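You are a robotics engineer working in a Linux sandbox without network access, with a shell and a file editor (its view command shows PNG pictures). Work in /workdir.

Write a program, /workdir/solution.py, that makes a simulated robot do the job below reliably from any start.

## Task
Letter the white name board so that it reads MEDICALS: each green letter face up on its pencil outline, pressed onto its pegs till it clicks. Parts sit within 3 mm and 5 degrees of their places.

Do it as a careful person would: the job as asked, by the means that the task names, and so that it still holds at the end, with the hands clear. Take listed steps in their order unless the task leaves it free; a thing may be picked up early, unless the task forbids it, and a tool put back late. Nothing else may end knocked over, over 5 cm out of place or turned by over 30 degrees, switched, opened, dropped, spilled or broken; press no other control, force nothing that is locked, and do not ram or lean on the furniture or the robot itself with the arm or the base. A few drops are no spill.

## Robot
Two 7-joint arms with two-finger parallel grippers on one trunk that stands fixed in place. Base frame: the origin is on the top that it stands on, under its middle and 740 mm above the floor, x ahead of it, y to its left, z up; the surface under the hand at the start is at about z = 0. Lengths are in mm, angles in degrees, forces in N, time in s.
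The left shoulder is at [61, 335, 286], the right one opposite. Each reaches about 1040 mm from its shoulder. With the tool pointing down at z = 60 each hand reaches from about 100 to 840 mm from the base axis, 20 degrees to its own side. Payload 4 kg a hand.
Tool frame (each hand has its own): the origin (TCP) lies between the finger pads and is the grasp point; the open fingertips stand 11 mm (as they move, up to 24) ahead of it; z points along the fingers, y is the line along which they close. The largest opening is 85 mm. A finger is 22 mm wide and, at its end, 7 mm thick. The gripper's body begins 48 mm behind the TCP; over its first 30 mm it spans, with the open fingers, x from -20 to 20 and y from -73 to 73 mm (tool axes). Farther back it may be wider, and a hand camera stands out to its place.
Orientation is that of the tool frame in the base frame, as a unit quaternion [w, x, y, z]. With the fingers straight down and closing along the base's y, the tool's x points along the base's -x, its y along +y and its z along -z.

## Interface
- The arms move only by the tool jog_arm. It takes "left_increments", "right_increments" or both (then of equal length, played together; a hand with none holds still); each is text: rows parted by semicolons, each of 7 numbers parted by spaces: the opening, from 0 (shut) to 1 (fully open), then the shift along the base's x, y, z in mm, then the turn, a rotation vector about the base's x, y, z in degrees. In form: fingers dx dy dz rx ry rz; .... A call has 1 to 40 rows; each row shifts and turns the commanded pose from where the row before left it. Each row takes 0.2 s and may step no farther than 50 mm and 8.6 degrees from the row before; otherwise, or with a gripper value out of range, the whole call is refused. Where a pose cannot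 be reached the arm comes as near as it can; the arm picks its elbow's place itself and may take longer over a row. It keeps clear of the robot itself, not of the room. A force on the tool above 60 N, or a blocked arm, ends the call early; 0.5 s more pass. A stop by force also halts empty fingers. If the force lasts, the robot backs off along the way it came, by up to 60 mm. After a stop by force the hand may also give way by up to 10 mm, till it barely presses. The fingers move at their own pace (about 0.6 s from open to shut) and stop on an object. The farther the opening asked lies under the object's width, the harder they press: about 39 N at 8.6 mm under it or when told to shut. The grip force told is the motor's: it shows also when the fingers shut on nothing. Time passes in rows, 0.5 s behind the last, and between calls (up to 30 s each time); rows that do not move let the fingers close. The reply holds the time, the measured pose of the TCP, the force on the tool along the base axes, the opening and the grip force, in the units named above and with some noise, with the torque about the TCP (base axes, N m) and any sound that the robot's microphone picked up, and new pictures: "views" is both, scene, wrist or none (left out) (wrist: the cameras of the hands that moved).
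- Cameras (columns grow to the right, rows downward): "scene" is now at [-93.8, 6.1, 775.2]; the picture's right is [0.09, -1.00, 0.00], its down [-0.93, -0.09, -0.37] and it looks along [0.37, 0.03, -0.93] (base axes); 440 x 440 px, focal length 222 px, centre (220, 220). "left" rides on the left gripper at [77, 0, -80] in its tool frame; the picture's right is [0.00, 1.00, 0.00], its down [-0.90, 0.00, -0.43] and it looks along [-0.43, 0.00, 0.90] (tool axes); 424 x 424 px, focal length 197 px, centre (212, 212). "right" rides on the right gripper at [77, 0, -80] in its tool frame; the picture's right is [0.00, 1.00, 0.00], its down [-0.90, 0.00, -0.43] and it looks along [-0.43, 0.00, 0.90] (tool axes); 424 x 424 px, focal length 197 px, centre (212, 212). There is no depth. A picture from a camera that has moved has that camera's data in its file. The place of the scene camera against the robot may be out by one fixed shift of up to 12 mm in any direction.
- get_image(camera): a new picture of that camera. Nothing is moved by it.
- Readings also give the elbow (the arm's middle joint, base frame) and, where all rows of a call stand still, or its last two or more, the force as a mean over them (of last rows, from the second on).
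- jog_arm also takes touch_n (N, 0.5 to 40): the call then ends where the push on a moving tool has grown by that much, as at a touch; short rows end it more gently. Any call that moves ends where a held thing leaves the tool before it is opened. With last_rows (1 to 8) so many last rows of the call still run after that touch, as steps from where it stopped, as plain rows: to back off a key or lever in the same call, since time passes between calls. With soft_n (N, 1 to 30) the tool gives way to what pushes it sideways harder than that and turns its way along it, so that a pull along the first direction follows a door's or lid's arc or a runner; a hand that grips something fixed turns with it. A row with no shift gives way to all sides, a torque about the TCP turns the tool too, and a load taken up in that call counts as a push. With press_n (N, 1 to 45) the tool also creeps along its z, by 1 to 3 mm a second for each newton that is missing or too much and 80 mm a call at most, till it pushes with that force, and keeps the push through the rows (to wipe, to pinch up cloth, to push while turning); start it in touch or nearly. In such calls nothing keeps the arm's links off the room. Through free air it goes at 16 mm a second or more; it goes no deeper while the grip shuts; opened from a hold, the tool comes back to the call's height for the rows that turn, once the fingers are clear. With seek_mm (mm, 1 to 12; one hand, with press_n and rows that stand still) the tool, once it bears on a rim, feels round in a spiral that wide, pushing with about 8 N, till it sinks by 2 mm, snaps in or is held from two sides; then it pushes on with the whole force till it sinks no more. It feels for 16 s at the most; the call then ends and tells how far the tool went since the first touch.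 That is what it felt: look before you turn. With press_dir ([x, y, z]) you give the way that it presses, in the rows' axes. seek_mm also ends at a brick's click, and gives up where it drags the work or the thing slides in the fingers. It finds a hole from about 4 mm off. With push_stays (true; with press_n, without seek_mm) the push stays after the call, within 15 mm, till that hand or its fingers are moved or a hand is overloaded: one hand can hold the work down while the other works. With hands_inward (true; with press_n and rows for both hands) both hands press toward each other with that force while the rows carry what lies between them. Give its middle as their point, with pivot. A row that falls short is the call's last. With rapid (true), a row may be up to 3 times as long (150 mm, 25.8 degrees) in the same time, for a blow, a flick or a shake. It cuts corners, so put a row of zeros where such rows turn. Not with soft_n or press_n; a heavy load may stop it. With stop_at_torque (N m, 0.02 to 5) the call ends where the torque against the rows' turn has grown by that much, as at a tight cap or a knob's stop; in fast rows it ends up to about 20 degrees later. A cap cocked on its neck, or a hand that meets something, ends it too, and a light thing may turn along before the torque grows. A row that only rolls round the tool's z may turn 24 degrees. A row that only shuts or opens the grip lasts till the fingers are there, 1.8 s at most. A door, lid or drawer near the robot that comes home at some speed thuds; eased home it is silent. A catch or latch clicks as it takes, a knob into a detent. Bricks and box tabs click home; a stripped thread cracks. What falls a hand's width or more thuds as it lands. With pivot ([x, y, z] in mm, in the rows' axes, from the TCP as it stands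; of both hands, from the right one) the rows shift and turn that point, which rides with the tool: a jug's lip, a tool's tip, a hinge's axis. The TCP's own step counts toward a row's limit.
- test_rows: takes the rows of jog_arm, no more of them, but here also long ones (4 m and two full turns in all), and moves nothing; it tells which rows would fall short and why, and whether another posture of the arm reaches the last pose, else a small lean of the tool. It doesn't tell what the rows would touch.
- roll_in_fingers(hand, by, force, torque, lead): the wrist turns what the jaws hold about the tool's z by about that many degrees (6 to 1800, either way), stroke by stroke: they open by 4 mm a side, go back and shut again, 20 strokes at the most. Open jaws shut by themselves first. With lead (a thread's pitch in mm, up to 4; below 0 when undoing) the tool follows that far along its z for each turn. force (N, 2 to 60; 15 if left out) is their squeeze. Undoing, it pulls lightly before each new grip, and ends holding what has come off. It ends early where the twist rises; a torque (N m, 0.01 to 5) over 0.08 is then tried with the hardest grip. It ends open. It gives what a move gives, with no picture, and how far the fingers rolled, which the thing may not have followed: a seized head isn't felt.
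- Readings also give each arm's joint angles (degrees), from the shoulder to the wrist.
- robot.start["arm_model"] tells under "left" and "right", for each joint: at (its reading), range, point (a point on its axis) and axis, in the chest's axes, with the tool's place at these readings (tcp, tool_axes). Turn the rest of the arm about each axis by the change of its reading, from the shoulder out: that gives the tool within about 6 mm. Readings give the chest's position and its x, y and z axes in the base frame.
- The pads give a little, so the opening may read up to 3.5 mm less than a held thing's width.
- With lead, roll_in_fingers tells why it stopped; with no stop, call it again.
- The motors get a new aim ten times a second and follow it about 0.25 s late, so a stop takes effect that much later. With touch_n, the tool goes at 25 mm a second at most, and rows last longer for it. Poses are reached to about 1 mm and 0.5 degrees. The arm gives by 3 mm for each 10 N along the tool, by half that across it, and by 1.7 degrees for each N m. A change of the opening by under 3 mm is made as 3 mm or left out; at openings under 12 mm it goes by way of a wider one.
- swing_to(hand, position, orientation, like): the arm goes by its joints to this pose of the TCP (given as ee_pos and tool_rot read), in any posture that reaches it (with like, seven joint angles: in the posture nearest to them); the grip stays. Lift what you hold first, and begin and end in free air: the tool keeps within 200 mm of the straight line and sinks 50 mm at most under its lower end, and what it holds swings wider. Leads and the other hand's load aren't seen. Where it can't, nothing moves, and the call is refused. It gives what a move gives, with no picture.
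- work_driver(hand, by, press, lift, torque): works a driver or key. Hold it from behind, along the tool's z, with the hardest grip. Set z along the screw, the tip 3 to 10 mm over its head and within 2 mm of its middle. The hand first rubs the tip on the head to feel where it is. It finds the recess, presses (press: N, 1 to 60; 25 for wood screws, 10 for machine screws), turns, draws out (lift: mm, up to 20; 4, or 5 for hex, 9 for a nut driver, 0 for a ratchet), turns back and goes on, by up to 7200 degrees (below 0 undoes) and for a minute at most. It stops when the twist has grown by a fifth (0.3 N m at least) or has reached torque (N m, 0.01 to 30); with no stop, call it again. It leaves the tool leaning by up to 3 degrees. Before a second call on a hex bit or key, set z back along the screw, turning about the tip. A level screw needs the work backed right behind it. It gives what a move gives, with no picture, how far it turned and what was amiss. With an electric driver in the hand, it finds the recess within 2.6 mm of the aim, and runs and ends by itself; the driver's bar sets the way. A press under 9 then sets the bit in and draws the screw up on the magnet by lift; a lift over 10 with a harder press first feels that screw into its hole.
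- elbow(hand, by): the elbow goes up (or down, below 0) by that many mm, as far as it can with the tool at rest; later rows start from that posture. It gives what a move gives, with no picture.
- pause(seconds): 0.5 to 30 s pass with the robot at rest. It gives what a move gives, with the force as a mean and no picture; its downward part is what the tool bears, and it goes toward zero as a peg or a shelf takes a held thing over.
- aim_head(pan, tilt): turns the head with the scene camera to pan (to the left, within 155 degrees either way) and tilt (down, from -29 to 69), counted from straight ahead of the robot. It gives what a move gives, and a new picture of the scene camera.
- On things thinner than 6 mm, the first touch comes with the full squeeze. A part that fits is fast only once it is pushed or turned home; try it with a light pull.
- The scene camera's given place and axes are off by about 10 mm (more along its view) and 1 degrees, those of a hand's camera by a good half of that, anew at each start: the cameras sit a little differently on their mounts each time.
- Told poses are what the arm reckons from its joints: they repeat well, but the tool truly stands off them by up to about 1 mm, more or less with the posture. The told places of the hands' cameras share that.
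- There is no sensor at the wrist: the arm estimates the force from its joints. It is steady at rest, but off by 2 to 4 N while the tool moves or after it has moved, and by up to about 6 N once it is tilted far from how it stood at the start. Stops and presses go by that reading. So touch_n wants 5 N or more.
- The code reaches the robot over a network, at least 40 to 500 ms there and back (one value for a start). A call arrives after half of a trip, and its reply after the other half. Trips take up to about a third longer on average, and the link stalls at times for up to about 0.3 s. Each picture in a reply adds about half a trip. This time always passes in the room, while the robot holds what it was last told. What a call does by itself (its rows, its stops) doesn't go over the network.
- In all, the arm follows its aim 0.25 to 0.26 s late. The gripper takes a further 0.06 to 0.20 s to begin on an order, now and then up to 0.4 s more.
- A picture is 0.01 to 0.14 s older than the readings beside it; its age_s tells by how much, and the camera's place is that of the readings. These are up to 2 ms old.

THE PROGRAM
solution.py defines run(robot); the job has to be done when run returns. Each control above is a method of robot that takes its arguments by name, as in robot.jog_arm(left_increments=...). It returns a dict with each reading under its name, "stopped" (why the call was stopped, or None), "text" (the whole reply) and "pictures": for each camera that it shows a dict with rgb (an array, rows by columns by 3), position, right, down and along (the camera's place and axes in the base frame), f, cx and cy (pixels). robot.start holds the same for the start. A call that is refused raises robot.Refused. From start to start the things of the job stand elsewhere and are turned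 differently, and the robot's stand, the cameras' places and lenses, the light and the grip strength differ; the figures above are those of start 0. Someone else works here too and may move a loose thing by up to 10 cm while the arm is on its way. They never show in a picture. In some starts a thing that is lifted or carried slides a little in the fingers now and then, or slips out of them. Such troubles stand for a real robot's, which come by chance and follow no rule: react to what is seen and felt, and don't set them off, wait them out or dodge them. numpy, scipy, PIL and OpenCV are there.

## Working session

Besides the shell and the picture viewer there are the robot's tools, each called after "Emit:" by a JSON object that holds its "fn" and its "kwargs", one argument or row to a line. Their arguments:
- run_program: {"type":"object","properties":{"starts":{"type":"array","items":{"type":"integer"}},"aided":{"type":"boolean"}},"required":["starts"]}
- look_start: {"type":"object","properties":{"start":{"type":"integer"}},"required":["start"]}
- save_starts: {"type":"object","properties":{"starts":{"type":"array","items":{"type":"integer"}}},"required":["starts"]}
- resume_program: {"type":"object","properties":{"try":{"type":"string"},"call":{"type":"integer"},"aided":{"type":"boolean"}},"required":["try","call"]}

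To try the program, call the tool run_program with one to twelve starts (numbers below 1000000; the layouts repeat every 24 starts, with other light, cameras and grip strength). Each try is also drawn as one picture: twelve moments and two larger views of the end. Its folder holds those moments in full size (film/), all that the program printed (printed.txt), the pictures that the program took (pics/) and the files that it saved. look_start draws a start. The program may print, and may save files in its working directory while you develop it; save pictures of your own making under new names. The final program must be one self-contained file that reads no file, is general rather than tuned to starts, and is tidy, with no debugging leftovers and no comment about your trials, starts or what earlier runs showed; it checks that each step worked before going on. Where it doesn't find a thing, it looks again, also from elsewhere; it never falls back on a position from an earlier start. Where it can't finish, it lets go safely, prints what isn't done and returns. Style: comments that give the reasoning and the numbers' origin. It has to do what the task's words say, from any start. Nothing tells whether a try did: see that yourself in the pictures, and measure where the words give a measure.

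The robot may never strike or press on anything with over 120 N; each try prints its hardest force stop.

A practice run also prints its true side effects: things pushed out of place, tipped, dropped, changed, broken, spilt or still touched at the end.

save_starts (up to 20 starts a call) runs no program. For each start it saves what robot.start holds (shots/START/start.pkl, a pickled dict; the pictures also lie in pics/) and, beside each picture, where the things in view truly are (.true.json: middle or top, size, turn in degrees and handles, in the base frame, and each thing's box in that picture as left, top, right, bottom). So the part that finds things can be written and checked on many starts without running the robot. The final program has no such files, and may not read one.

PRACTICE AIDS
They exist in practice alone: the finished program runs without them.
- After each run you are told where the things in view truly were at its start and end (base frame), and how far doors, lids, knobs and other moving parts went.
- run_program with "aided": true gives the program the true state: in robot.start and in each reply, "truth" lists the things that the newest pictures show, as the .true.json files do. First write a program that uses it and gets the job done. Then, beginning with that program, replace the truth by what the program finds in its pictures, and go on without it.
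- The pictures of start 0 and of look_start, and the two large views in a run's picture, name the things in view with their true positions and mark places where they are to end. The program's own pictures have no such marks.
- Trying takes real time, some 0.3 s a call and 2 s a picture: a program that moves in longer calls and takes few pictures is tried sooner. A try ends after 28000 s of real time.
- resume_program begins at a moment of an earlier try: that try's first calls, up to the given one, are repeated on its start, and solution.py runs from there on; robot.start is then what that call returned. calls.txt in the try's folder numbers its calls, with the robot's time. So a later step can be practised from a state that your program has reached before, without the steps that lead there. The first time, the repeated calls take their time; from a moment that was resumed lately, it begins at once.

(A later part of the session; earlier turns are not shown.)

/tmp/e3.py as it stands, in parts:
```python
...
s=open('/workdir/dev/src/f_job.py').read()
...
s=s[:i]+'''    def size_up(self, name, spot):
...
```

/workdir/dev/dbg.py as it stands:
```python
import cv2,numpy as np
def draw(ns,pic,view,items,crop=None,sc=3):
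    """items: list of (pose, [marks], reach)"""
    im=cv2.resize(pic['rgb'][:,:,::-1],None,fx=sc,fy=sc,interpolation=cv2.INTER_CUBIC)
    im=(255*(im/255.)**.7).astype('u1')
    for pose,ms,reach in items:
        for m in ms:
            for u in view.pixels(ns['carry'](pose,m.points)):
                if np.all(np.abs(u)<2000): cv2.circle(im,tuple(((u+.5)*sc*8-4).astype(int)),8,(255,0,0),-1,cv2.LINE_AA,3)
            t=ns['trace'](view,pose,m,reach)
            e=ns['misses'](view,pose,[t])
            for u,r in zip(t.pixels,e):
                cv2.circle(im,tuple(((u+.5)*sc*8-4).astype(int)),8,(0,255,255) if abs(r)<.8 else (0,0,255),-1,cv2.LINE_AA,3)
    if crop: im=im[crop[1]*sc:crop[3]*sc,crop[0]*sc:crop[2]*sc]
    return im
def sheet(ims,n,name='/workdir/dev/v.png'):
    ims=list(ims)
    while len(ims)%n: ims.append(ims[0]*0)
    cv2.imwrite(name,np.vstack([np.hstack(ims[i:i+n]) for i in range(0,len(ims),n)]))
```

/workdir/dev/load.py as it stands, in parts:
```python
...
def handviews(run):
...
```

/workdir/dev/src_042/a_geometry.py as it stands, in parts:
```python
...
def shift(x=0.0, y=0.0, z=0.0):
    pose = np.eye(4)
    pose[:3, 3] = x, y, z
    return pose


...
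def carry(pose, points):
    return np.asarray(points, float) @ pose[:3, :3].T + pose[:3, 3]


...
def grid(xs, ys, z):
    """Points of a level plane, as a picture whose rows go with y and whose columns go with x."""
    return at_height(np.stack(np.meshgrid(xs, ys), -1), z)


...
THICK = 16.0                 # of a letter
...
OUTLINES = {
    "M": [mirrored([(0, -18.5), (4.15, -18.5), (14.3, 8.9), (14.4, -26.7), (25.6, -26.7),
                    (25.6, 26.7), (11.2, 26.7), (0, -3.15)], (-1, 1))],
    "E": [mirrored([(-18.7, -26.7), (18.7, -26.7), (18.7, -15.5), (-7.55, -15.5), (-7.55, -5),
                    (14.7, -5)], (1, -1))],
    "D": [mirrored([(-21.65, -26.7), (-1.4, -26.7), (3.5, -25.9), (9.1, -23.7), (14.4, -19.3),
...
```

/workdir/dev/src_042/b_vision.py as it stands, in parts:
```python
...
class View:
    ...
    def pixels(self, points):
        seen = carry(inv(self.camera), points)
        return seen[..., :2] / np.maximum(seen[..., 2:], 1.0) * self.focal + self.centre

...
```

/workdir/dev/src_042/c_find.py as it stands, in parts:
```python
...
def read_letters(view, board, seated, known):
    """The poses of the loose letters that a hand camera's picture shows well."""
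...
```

```bash
cd /workdir; cp -r dev/src dev/src_043; dev/final.sh; cp solution.py dev/final_043.py; wc -l solution.py; cat dev/src/a_geometry.py dev/src/b_vision.py
```

```text
1976 solution.py
"""Letter the name board MEDICALS.

The scene camera finds the board and whatever is green. Each hand calibrates its own camera on the
board, then reads the letters by their shape. A letter is gripped by its edges, measured in the
fingers against the board's markings in one and the same picture, lowered onto its pegs and pressed
till it clicks. A letter that lies on its side, or that no hand can take straight to its place, is
first set down on a free spot of the table.

Lengths are in mm, angles in degrees, forces in N. A pose is a 4 x 4 matrix.
"""
import copy
import itertools
from collections import namedtuple

import cv2
import numpy as np
from numpy.linalg import inv, norm
from scipy.optimize import least_squares
from scipy.spatial.transform import Rotation


def cheapest(options, **default):
    """Of tuples that begin with a cost, the one with the lowest."""
    return min(options, key=lambda option: option[0], **default)


# ---------------------------------------------------------------- poses

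def shift(x=0.0, y=0.0, z=0.0):
    pose = np.eye(4)
    pose[:3, 3] = x, y, z
    return pose


def turn(axis, angle):
    i, j = {"x": (1, 2), "y": (2, 0), "z": (0, 1)}[axis]
    c, s = np.cos(np.radians(angle)), np.sin(np.radians(angle))
    pose = np.eye(4)
    pose[i, i], pose[i, j], pose[j, i], pose[j, j] = c, -s, s, c
    return pose


def nudge(six):
    """The pose of a shift and a rotation vector."""
    pose = shift(*six[:3])
    pose[:3, :3] = Rotation.from_rotvec(six[3:], degrees=True).as_matrix()
    return pose


def step_between(start, end):
    """Shift and rotation vector, in base axes, that lead from one pose to another."""
    spin = Rotation.from_matrix(end[:3, :3] @ start[:3, :3].T).as_rotvec(degrees=True)
    return np.r_[end[:3, 3] - start[:3, 3], spin]


def carry(pose, points):
    return np.asarray(points, float) @ pose[:3, :3].T + pose[:3, 3]


def bearing(vector):
    return np.degrees(np.arctan2(vector[1], vector[0]))


def lean(pose):
    """Angle of a pose's z axis from the vertical."""
    return np.degrees(np.arccos(np.clip(pose[2, 2], -1, 1)))


def wrap(angle):
    return (angle + 180) % 360 - 180


def away_from(point, others, distance):
    return all(norm(point - other) > distance for other in others)


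def at_height(points, z):
    points = np.asarray(points, float)
    return np.concatenate([points, np.full_like(points[..., :1], z)], -1)


def grid(xs, ys, z):
    """Points of a level plane, as a picture whose rows go with y and whose columns go with x."""
    return at_height(np.stack(np.meshgrid(xs, ys), -1), z)


def pointing(heading, tilt):
    """Tool axes, fingers down, with the camera toward heading; tilt raises the camera's side."""
    return turn("z", heading) @ turn("x", 180) @ turn("y", tilt)


# ---------------------------------------------------------------- the board and its letters
# The shapes are measured off the board, in rectified close-ups of its pencil outlines. A letter's
# frame has its origin in the middle of its back, x along the writing and z toward its face; the
# board's frame has the same axes, in the middle of its top.

WORD = "MEDICALS"
THICK = 16.0                 # of a letter
BOARD_TOP = 18.0             # above the table
BOARD_HALF = (235.0, 70.0)
BAND_HALF = (228.0, 63.0)    # middle line of the green border
PEG_HIGH = 7.0
PENCIL_INSET = 0.27          # the pencil line runs this far inside a letter's edge
PLACE_X = dict(zip(WORD, (-169, -111, -58, -16.5, 23.5, 77, 129, 175)))
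PLACE_Y = -20.0
BAR_WIDE = 12.5              # the I
# A letter at rest over a point: face up, on its side and facing along x, and face down.
UPRIGHT = np.eye(4)
LYING = shift(-THICK / 2, 0, BAR_WIDE / 2) @ turn("y", 90)
FACE_DOWN = shift(z=THICK) @ turn("y", 180)
RESTS = (UPRIGHT, LYING, FACE_DOWN)


def rolls_needed(pose):
    """How many quarter turns a letter is from lying face up."""
    return int((lean(pose) + 30) // 90)


def mirrored(half, factor):
    return half + [(x * factor[0], y * factor[1]) for x, y in reversed(half)]


S_HALF = [(17.27, 18.6), (12.9, 22.95), (6.6, 25.9), (-0.5, 26.95), (-7.8, 25.65), (-14.1, 22.1),
          (-18.25, 17.05), (-19.85, 10.95), (-18.4, 3.9), (-14, -0.8), (-7.85, -3.7), (0.1, -5.95),
          (5.6, -7.6), (8.2, -9.2), (8.1, -12.15), (4.65, -14.7), (-0.45, -15.6), (-4.7, -14.6),
          (-8.2, -12.26)]

# Outer rings run anticlockwise and holes clockwise, so the letter is always on the left.
OUTLINES = {
    "M": [mirrored([(0, -18.5), (4.15, -18.5), (14.3, 8.9), (14.4, -26.7), (25.6, -26.7),
                    (25.6, 26.7), (11.2, 26.7), (0, -3.15)], (-1, 1))],
    "E": [mirrored([(-18.7, -26.7), (18.7, -26.7), (18.7, -15.5), (-7.55, -15.5), (-7.55, -5),
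                    (14.7, -5)], (1, -1))],
    "D": [mirrored([(-21.65, -26.7), (-1.4, -26.7), (3.5, -25.9), (9.1, -23.7), (14.4, -19.3),
                    (18.35, -13.7), (20.7, -7.6), (21.85, 0)], (1, -1)),
          mirrored([(-10.45, 15.5), (-2.5, 15.5), (2.35, 14.55), (6.6, 11.3), (9.35, 6.6),
                    (10.7, 0)], (1, -1))],
    "I": [mirrored([(6, -26.7), (6, 26.7)], (-1, 1))],
    "C": [mirrored([(-10.2, 0), (-8.95, 6.3), (-6.25, 11.2), (-2, 14.5), (3.2, 15.6), (8.05, 13.9),
                    (12.2, 10.05), (20.85, 16.6), (17, 21.3), (10.95, 25.05), (4.6, 26.8),
                    (-2.1, 26.35), (-8.4, 23.8), (-13.35, 19.9), (-17.5, 14.7), (-20.2, 7.7),
                    (-21.35, 0)], (1, -1))],
    "A": [mirrored([(8.9, -16.65), (12.35, -26.7), (24.45, -26.7), (6.75, 26.7)], (-1, 1)),
          [(5.6, -6.87), (-5.6, -6.87), (0, 10.2)]],
    "L": [[(-17.5, -26.7), (17.5, -26.7), (17.5, -15.5), (-6.4, -15.5), (-6.4, 26.7),
           (-17.5, 26.7)]],
    "S": [S_HALF + [(-x, -y) for x, y in S_HALF]],
}
# Face down, the L and the S show their mirror images, which go by small letters here. The others
# keep their shapes. All show two peg holes then, which lie as the pegs stand on the board.
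OUTLINES.update({name.lower(): [[(-x, y) for x, y in OUTLINES[name][0][::-1]]] for name in "LS"})
HOLES = {"M": ((-20, -17), (20, 17)), "E": ((-13, -18), (9, 21)), "D": ((-16, 17), (16, 0)),
         "I": ((0, -18), (0, 18)), "C": ((2, -21), (2, 21)), "A": ((-16, -19.5), (0, 19)),
         "L": ((-12, 18), (10, -21)), "S": ((0, -21), (0, 21))}

# Points on a line or an edge that a picture can show, each with its normal. Layer names the colour
# measure; width is that of a dark line, or 0 for an edge whose colour lies behind the normal.
Marks = namedtuple("Marks", "points normals layer width")


def marks_along(rings, spacing, z, layer, width=0.0, outset=0.0):
    points, normals = [], []
    for ring in rings:
        for a, b in zip(np.array(ring, float), np.roll(ring, -1, axis=0)):
            length = norm(b - a)
            if length < 2:
                continue
            along = (b - a) / length
            normal = np.array([along[1], -along[0]])
            # Blur rounds the corners, so the points keep 1.2 mm away from them.
            count = max(1, round((length - 2.4) / spacing))
            for s in 1.2 + (length - 2.4) * (np.arange(count) + 0.5) / count:
                points.append(a + s * along + outset * normal)
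                normals.append(normal)
    return Marks(at_height(points, z), at_height(normals, 0), layer, width)


def place_of(name):
    return shift(PLACE_X[name], PLACE_Y)


FACES = {name: marks_along(rings, 1.5, THICK, "green", outset=PENCIL_INSET)
         for name, rings in OUTLINES.items()}
PENCIL = {name: marks_along([np.add(ring, (PLACE_X[name], PLACE_Y)) for ring in OUTLINES[name]],
                            3.0, 0, "light", 0.5) for name in WORD}
CORNERS = [(-1, -1), (1, -1), (1, 1), (-1, 1)]
BAND = marks_along([np.multiply(BAND_HALF, CORNERS)], 4.0, 0, "light", 3.0)
# Two rings of points that stand for the board where fingers have to keep off it.
RIM = marks_along([np.subtract(BOARD_HALF, inset) * CORNERS for inset in (0, 15)], 3, 0, "").points


# ---------------------------------------------------------------- measuring in pictures

class View:
    """A picture with its camera. The mount, once it is known, corrects the camera's told pose."""

    def __init__(self, reply, camera, mount=None, opening=0.0):
        picture = reply["pictures"][camera]
        r, g, b = cv2.split(picture["rgb"].astype(np.float32))
        # Red is the channel in which the green border and the blue table are darkest.
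        self.layers = {"light": r, "green": g - (r + b) / 2, "red": r - (g + b) / 2,
                       "blue": (b - r) / (b + r + 10), "grey": (r + g + b) / 3,
                       "luma": 0.3 * r + 0.59 * g + 0.11 * b}
        axes = np.stack([picture["right"], picture["down"], picture["along"]], 1)
        self.told = shift(*picture["position"])
        self.told[:3, :3] = Rotation.from_matrix(axes).as_matrix()
        self.mount, self.opening, self.on_hand = mount, opening, camera != "scene"
        self.focal = picture["f"]
        self.centre = np.array([picture["cx"], picture["cy"]]) - 0.5

    @property
    def camera(self):
        return self.told if self.mount is None else self.told @ self.mount

    @property
    def doubt(self):
        """The angle in radians by which a line of sight may be off, its origin's error included."""
        return 0.005 if self.mount is not None else 0.018 if self.on_hand else 0.028

    def pixels(self, points):
        seen = carry(inv(self.camera), points)
        return seen[..., :2] / np.maximum(seen[..., 2:], 1.0) * self.focal + self.centre

    def sample(self, layer, points):
        """A layer's values at a 2D array of points; NaN outside the picture."""
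        where = self.pixels(points).astype(np.float32)
        return cv2.remap(self.layers[layer], where[..., 0], where[..., 1], cv2.INTER_LINEAR,
                         borderValue=np.nan)

    def clear(self, points):
        """Which points a hand camera shows above its fingers, or between the open ones."""
        across, down = np.moveaxis(self.pixels(points) - self.centre, -1, 0) / self.focal
        # The fingertips are 125 mm from the camera. Narrower fingers are over their letter anyway.
        between = (np.abs(across) < max(self.opening, 55) / 2 / 125) & (down < 0.6)
        return (np.abs(across) < 1.05) & (down > -1.05) & ((down < 0.09) | between)

    def covered(self, letters, heights):
        """The pixels that letters, given with their poses, take up at these heights in them."""
        mask = np.zeros(self.layers["green"].shape, np.uint8)
        for (name, pose), z in itertools.product(letters.items(), heights):
            rings = [self.pixels(carry(pose, at_height(ring, z))) for ring in OUTLINES[name]]
            if np.abs(rings[0]).max() < 2000:
                eighths = [np.round(ring * 8).astype(np.int32) for ring in rings]
                cv2.fillPoly(mask, eighths, 1, shift=3)
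        return cv2.dilate(mask, np.ones((3, 3))).astype(np.float32)

    def without(self, letters, heights=np.linspace(0, THICK, 9)):
        """This view with the green taken out of these letters."""
        view = copy.copy(self)
        green = self.layers["green"] * (1 - self.covered(letters, heights))
        view.layers = {**self.layers, "green": green}
        return view

    def onto(self, points, z):
        """Where the lines of sight through points meet the level z."""
        eye = self.camera[:3, 3]
        return eye + (points - eye) * (z - eye[2]) / (points[..., 2:] - eye[2])


# Where marks were found: the marks' own points, the pixels, and the normals in the picture.
# Shown holds the sums of the squared x and y parts of the normals of all marks that weren't hidden.
Trace = namedtuple("Trace", "points normals pixels across shown")


def trace(view, pose, marks, reach, faint=False):
    """Look for each mark along its normal, up to reach mm from where the pose puts it.

    With faint, a step in brightness stands in for a green edge that doesn't show.
    """
    here = view.pixels(carry(pose, marks.points))
    tangents = np.cross(marks.normals, (0, 0, 1))
    along = view.pixels(carry(pose, marks.points + tangents)) - here
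    across = along[:, ::-1] * (1, -1) / (norm(along, axis=1, keepdims=True) + 1e-9)
    pixel = max(norm(carry(inv(view.camera) @ pose, marks.points), axis=1).min(), 100) / view.focal
    pitch = pixel / 4
    # The profile is compared half a line's width plus the blur to either side of each spot.
    side = round((marks.width / 2 + (2.0 if marks.width else 1.0) * pixel) / pitch)
    count = round(reach / pitch) + side
    offsets = np.arange(-count - side, count + side + 1) * pitch
    spots = carry(pose, marks.points[:, None] + marks.normals[:, None] * offsets[:, None])
    profile = view.sample(marks.layer, spots)
    before, middle, after = profile[:, :-2 * side], profile[:, side:-side], profile[:, 2 * side:]
    offsets = offsets[side:-side]
    if marks.width:
        # A line is darker than both of its sides, which are alike; that rules out plain edges.
        white = np.maximum(before, after) + 30
        response = ((before + after) / 2 - middle) / white
        merit = response - np.abs(before - after) / white
        least = 0.15 if marks.width > 1 else 0.025
    else:
        response = merit = before - after
        least = 5.0 if marks.layer == "green" else 15.0
    if faint:
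        # Glare or shade can take the green out of a face; then a tenth of its brightness will do.
        # Three profiles side by side even out the grain.
        luma = sum(view.sample("luma", spots + aside * tangents[:, None] @ pose[:3, :3].T)
                   for aside in (-0.6, 0, 0.6)) / 3
        before, after = luma[:, :-2 * side], luma[:, 2 * side:]
        pale = ~(merit[:, np.abs(offsets) <= reach] > least).any(1, keepdims=True)
        response = merit = np.where(
            pale, 10 * least * np.abs(before - after) / (np.maximum(before, after) + 30), merit)
    response, merit = np.nan_to_num(response), np.nan_to_num(merit)
    merit = merit * (np.abs(offsets) <= reach) * (1 - 0.4 * (offsets / reach) ** 2)
    best, rows = merit.argmax(1), np.arange(len(merit))
    near = np.abs(np.arange(len(offsets)) - best[:, None]) <= 1.5 * side
    weight = np.clip(response - 0.4 * response[rows, best, None], 0, None) * near
    offset = weight @ offsets / (weight.sum(1) + 1e-9)
    if marks.layer == "green":
        # The cameras blur colour twice as much as brightness, so a step in brightness that lies
        # within a pixel tells better where the edge is. Light mixes before the gamma of 2.2.
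        bright = np.nan_to_num(view.sample("luma", spots)) ** 2.2
        step = np.abs(bright[:, side + 2:2 - side] - bright[:, side - 2:-2 - side])
        step *= np.abs(offsets - offset[:, None]) < 1.5 * pixel
        top = step.max(1)
        weight = np.clip(step - 0.5 * top[:, None], 0, None)
        clear = top > 0.3 * bright[rows, best + side]
        offset = np.where(clear, weight @ offsets / (weight.sum(1) + 1e-9), offset)
    # Fingers and letters are far darker in red than the board, even in the hand's shadow.
    shown = np.isfinite(profile).all(1)
    if marks.layer != "green":
        shown &= view.sample("light", carry(pose, marks.points)[None])[0] > 30
        whiteness = np.nan_to_num(view.sample("light", spots) - view.sample("green", spots))
        shown &= whiteness.max(1) > 70
        # At a grazing angle, with over 3 mm to a pixel, the board's markings run together.
        beside = view.pixels(carry(pose, marks.points + marks.normals)) - here
        shown &= np.abs((beside * across).sum(1)) > 1 / 3
    found = shown & (merit[rows, best] > least)
    if 0 < marks.width < 1:
        # Where the white is blown out, a pencil line may vanish.
        shown &= found | (np.median(profile, 1) < 248)
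    pixels = view.pixels(carry(pose, marks.points + marks.normals * offset[:, None]))
    return Trace(marks.points[found], marks.normals[found], pixels[found], across[found],
                 (marks.normals[shown, :2] ** 2).sum(0))


def misses(view, pose, traces, swell=0.0):
    """Distances in pixels between the marks, moved outward by swell, and where they were found."""
    return np.concatenate([
        ((view.pixels(carry(pose, t.points + swell * t.normals)) - t.pixels) * t.across).sum(1)
        for t in traces])


def solve(errors, spread, first):
    """Parameters that make pixel errors small, given how far from 0 each is expected to be.

    Neighbouring marks err alike, so each counts as good to half a pixel only. The Cauchy loss
    lets stray marks go, and also an expectation that the picture clearly contradicts.
    """
    spread = np.array(spread, float)
    result = least_squares(lambda x: np.r_[errors(x * spread) / 0.5, x], first / spread,
                           loss="cauchy", max_nfev=25)
    return result.x * spread


Fit = namedtuple("Fit", "pose share share_x share_y firm_x")


def fit(view, pose, all_marks, spread, reaches, faint=False):
    """Refine a pose on a picture, in rounds of ever shorter reach.

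    Spread gives the expected error of the pose in its own axes, and that of the edges' swell (blur
    and exposure move all edges of a thing outward or inward alike). Returns the pose and the share
    of the marks that lie right: of all, and of the unhidden ones that fix it along x and along y.
    Faint edges are easily mistaken, so they count only in the rounds of the shortest reach.
    """
    found, x = pose, np.zeros(7)
    for reach in reaches:
        traces = [trace(view, found, marks, reach, faint and reach <= 2) for marks in all_marks]
        x = solve(lambda x: misses(view, pose @ nudge(x[:6]), traces, x[6]), spread, x)
        found = pose @ nudge(x[:6])
    # A mark lies right within 0.8 pixels or, close to the camera, within half a millimetre.
    off = misses(view, found, traces, x[6])
    right = np.abs(off) < np.maximum(np.abs(misses(view, found, traces, x[6] + 0.5) - off), 0.8)
    firm = (np.concatenate([t.normals for t in traces])[right, :2] ** 2).sum(0)
    return Fit(found, right.sum() / sum(len(marks.points) for marks in all_marks),
               *firm / (sum(t.shown for t in traces) + 1), firm[0])
```

```bash
cd /workdir; cat dev/src/e_grips.py; cat dev/lint.py
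```

```text
# ---------------------------------------------------------------- grips

# The point of a letter between the pads, the camera's heading there, the width between the pads,
# and the cost of pressing the letter home in this grip (infinite: only fit for moving it about).
Grip = namedtuple("Grip", "x y heading width pressing")

# Across its height a letter is gripped where its top and bottom edges face each other, as near
# as can be to the middle between its two pegs. The fingers then stay out of the row of letters.
GRIP_X = {"M": 18, "E": -2, "D": -7, "I": 0, "C": 2.5, "A": -9, "L": -9, "S": 0}


def grips_of(name):
    grips = [Grip(GRIP_X[name], 0, heading, 54, 2 if name == "M" else 0) for heading in (0, 180)]
    if name == "M":
        # Its notches leave only the stems to grip that way, far from the middle. By its sides it
        # is held squarely, but a finger then needs the room that the E will take.
        grips += [Grip(0, 0, heading, 52, 0) for heading in (90, 270)]
    for heading in range(15, 180, 15):
        u, v, _ = carry(turn("z", -heading), FACES[name].points).T
        for middle in sorted(range(-12, 13, 2), key=abs):
            under, beside = np.abs(u - middle) < 8, np.abs(u - middle) < 18
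            low, high = v[beside].min(), v[beside].max()
            touches = u[under & (v < low + 0.5)], u[under & (v > high - 0.5)]
            # The two pads have to touch nearly opposite each other, or the letter twists out.
            if all(map(len, touches)) and max(map(min, touches)) - min(map(max, touches)) < 7:
                x, y, _ = carry(turn("z", heading), (middle, (low + high) / 2, 0))
                grips += [Grip(x, y, heading + flip, high - low, np.inf) for flip in (0, 180)]
                break
    return grips


GRIPS = {name: grips_of(name) for name in WORD}
# The camera keeps 30 mm off the table down to a tilt of -38, the gripper's body up to 62.
PRESS_TILTS = (0, 10, 20, -10, -20)
TILTS = PRESS_TILTS + (-30, -38, 32, 44, 54, 62)
SLACK = 11.0   # by which the fingers are opened wider than a letter
PRESS_OPENING = 35.0
BLOCKED = 20.0   # the cost of a grip for which a finger has no room


def hold_for(grip, tilt, clearance):
    """The tool's pose in a letter's frame, with its fingertips that far above the letter's back."""
    sin, cos = np.sin(np.radians(tilt)), np.cos(np.radians(tilt))
    # A finger is 22 mm wide; tilted, it meets the letter with a corner that lies ahead of the TCP.
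    height = clearance + tip_ahead(grip.width) * cos + 11 * abs(sin)
    return (shift(grip.x, grip.y, height) @ turn("z", grip.heading) @ shift(-9 * sin)
            @ pointing(0, tilt))


def fingertips(grip):
    """A point in each open finger, 10 mm from its end, in tool axes."""
    middle = (grip.width + SLACK + 12) / 2
    return [(0, side * middle, tip_ahead(grip.width) - 10) for side in (-1, 1)]


def grips_at_rest(name, rolls):
    """A letter's grips as seen from above, when it is that many quarter turns from face up."""
    if rolls == 1:
        # By its ends, or by face and back. On its edge, any letter but the I is up to 61 mm long.
        ends = 54 if name == "I" else 62
        return [Grip(0, 0, heading, THICK if heading % 180 else ends, np.inf)
                for heading in (0, 90, 180, 270)]
    if rolls == 2:
        return [grip._replace(x=-grip.x, heading=180 - grip.heading) for grip in GRIPS[name]]
    return GRIPS[name]


# A letter on its side is gripped at a tilt of -30 and set down, a quarter turn later, at 60.
# The TCP lies where a corner of the fingertips stays 2 mm above the table both times.
ROLL_HOLD = shift(-18.6, 0, 21.7) @ pointing(0, 60)
# A letter that lies face down is gripped at -38 and let go just over the table at 84, as low as
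# the gripper's body allows. It is then 32 degrees past upright, and tips onto its back.
TIPPING = shift(z=42) @ pointing(0, 84)


def turnings(name, rolls):
    """The ways to turn a letter face up: the grip, the hold, and its pose when it is let go."""
    if rolls == 1:
        yield grips_at_rest(name, 1)[0], ROLL_HOLD, UPRIGHT
    if rolls == 2:
        for grip in grips_at_rest(name, 2):
            hold = inv(FACE_DOWN) @ hold_for(grip, -38, 3.0)
            yield grip, hold, TIPPING @ inv(hold)


# Seat is the letter's place on the board, or None if it is to be set down, in the resting pose.
Plan = namedtuple("Plan", "cost arm name grip hold seat resting")


def seats_of(name):
    """A letter's place in the board's frame; the I and the S are the same upside down."""
    return [place_of(name) @ turn("z", flip) for flip in ((0, 180) if name in "IS" else (0,))]
import ast,sys,symtable,builtins,re
src=open(sys.argv[1]).read(); tree=ast.parse(src)
top=symtable.symtable(src,'s','exec')
glob={s.get_name() for s in top.get_symbols() if s.is_assigned() or s.is_imported() or s.is_namespace()}
loads={n.id for n in ast.walk(tree) if isinstance(n,ast.Name) and isinstance(n.ctx,ast.Load)}
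attrs={n.attr for n in ast.walk(tree) if isinstance(n,ast.Attribute) and isinstance(n.ctx,ast.Load)}
for g in sorted(glob-loads-{'run'}): print('unused global',g)
def walk(t):
    for s in t.get_symbols():
        if s.is_global() and s.is_referenced() and s.get_name() not in glob and not hasattr(builtins,s.get_name()): print('undefined',s.get_name(),t.get_name())
    for c in t.get_children(): walk(c)
walk(top)
for f in ast.walk(tree):
    if isinstance(f,ast.FunctionDef):
        st={n.id for n in ast.walk(f) if isinstance(n,ast.Name) and isinstance(n.ctx,ast.Store)}|{a.arg for a in f.args.args}
        ld={n.id for n in ast.walk(f) if isinstance(n,ast.Name) and isinstance(n.ctx,ast.Load)}
        for u in st-ld-{'_','self'}: print('unused local',u,f.name)
    if isinstance(f,ast.ClassDef):
        for m in f.body:
            if isinstance(m,ast.FunctionDef) and m.name not in attrs and not m.name.startswith('__'): print('unused method',m.name)
for a in {n.attr for n in ast.walk(tree) if isinstance(n,ast.Attribute) and isinstance(n.ctx,ast.Store)}-attrs: print('unused attr',a)
```

```bash
cd /workdir; cat dev/load.py; grep -n "read {'S'" runs/043_start50[0-5]/log.txt | head; grep -n "hover S" runs/043_start5*/log.txt | head -12
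```

```text
import glob,pickle,time,sys,json
sys.path.insert(0,'/workdir/dev')
_src=''.join(open(f).read() for f in sorted(glob.glob('/workdir/dev/src/*.py')))
open('/workdir/dev/all.py','w').write(_src)
exec(compile(_src,'/workdir/dev/all.py','exec'))
from dbg import *
np.set_printoptions(precision=2,suppress=True,linewidth=170)
def shot(s):
    p=pickle.load(open(f'/workdir/shots/{s}/start.pkl','rb')); T={}
    for c in ('scene','left','right'):
        d=json.load(open(f'/workdir/shots/{s}/pics/000_{c}.true.json'))
        for t in (d['things'] if isinstance(d,dict) else d): T[t['name']]=t
    return p,T
import re,os
def log(*a): pass
def runlog(run):
    f=f'/workdir/runs/{run}/log.txt'
    return open(f if os.path.exists(f) else f'/workdir/runs/{run}/printed.txt').read()
def mounts(run):
    return {h:nudge(np.array(v.split(),float)) for h,v in re.findall(r'calibrated (\w+) \[([^\]]*)\]',runlog(run))}
def calls(run): return pickle.load(open(f'/workdir/runs/{run}/calls.pkl','rb'))
def handviews(run):
    M=mounts(run); T={}
    for i,(n,kw,r) in enumerate(calls(run)):
        if not isinstance(r,dict): continue
        now={t['name']:t for t in r.get('truth') or []}; T={**T,**now}
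        if n=='get_image' and kw['camera'] in M:
            p=r['pictures'][kw['camera']]
            yield i,p,V(p,M[kw['camera']]),T,now

_View=View
def V(pic,mount=None,cam='left'): return _View({'pictures':{cam:pic}},cam,mount)
runs/043_start500/log.txt:162:[150 t311] read {'S': ([325.4, 319.4, 0.0], 0)}
runs/043_start500/log.txt:164:[153 t315] read {'S': ([325.3, 319.6, 0.0], 0)}
runs/043_start501/log.txt:78:[59 t168] read {'S': ([435.7, 200.4, 0.0], 0)}
runs/043_start502/log.txt:149:[151 t390] read {'S': ([493.0, 189.3, 0.0], 0)}
runs/043_start503/log.txt:97:[64 t143] read {'S': ([450.2, 4.1, 0.0], 0)}
runs/043_start504/log.txt:149:[142 t317] read {'S': ([509.0, 88.6, 0.0], 0)}
runs/043_start505/log.txt:26:[23 t67] read {'S': ([441.4, 386.0, 0.0], 0)}
runs/043_start500/log.txt:165:[153 t315] hover S [-0.09  0.22  0.    0.    0.    0.08]
runs/043_start501/log.txt:79:[59 t168] hover S [-0.05 -0.33  0.    0.    0.    0.07]
runs/043_start502/log.txt:150:[151 t390] hover S [-1.16  0.05  0.    0.    0.    0.03]
runs/043_start503/log.txt:98:[64 t143] hover S [-1.93 -0.31  0.    0.    0.    0.3 ]
runs/043_start504/log.txt:150:[142 t317] hover S [-0.61 -0.31  0.    0.    0.    0.07]
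runs/043_start505/log.txt:27:[23 t67] hover S [-0.39  0.11  0.    0.    0.    0.07]
runs/043_start506/log.txt:131:[115 t274] hover S [ 0.1   0.08  0.    0.    0.   -0.2 ]
runs/043_start506/log.txt:141:[126 t295] hover S [-0.31 -0.21  0.    0.    0.    0.16]
runs/043_start507/log.txt:216:[188 t387] hover S [ 0.14  0.08  0.    0.    0.   -0.32]
runs/043_start508/log.txt:159:[148 t318] hover S [ 0.21  0.2   0.    0.    0.   -0.07]
runs/043_start509/log.txt:244:[238 t581] hover S [-0.41 -0.12  0.    0.    0.   -0.12]
runs/043_start510/log.txt:36:[24 t65] hover S [-2.18  1.38  0.    0.    0.   -0.31]
```

```bash
cd /workdir; cat > /tmp/sym.py <<'EOF'
exec(open('/workdir/dev/load.py').read())
tiles=[]
for run,call in (('043_start500',153),('043_start503',64),('043_start504',142),('043_start507',188)):
    for i,p,v,T,now in handviews(run):
        if i in (call-1,call):
            b=shift(5000,0,18)
            L=read_letters(v,b,{}, {})
            if 'S' not in L: continue
            pose=L['S']; s=np.arange(-34,34.01,0.2)
            w=v.pixels(carry(pose,grid(s,s[::-1],THICK))).astype(np.float32)
            im=cv2.remap(p['rgb'],w[...,0],w[...,1],cv2.INTER_CUBIC)
            im2=im[::-1,::-1].copy()
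            for k in (im,im2):
                pts=np.array([( (x+34)*5,(34-y)*5) for x,y in OUTLINES['S'][0]])
                cv2.polylines(k,[np.round(pts*8).astype(np.int32)],True,(255,0,0),1,cv2.LINE_AA,3)
            tiles.append(np.vstack([im,im2])); break
cv2.imwrite('/workdir/dev/v.png',np.hstack(tiles)[...,::-1])
EOF
python3 /tmp/sym.py
```

```text
(no output)
```

View /workdir/dev/v.png

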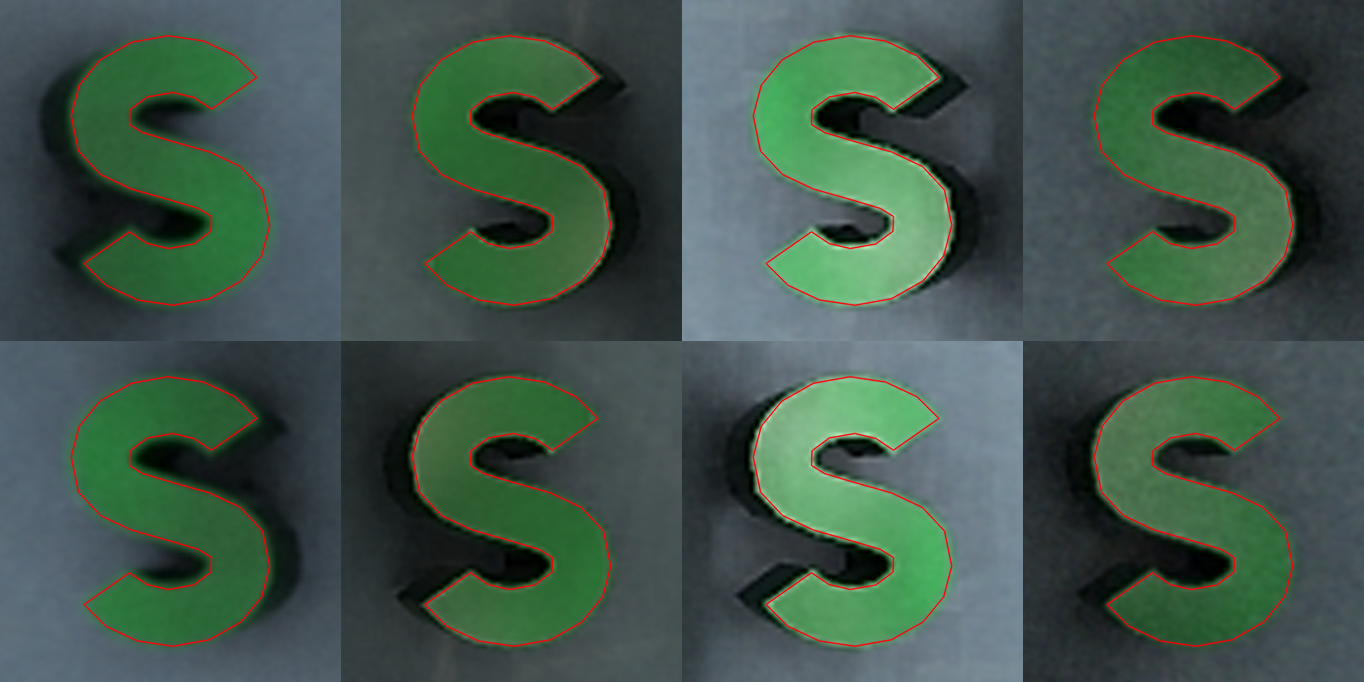

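```bash
cd /workdir; cmp solution.py dev/final_043.py && echo final; grep -nE "open\(|pickle|truth|traceback|log\(" solution.py; tail -12 solution.py
```

```text
final
657:        return np.log(np.abs(step("luma", x, z)) + 2 * green + 3)
            self.attempt(arm.park)


def run(robot):
    job = Job(robot)
    # Without troubles the job takes about 20 steps and one survey.
    for _ in range(150):
        if job.done or job.surveys > 8:
            break
        job.attempt(job.step)
    job.finish()
    print(f"Not done: {' '.join(job.undone)}" if job.undone else f"The board reads {WORD}.")
```

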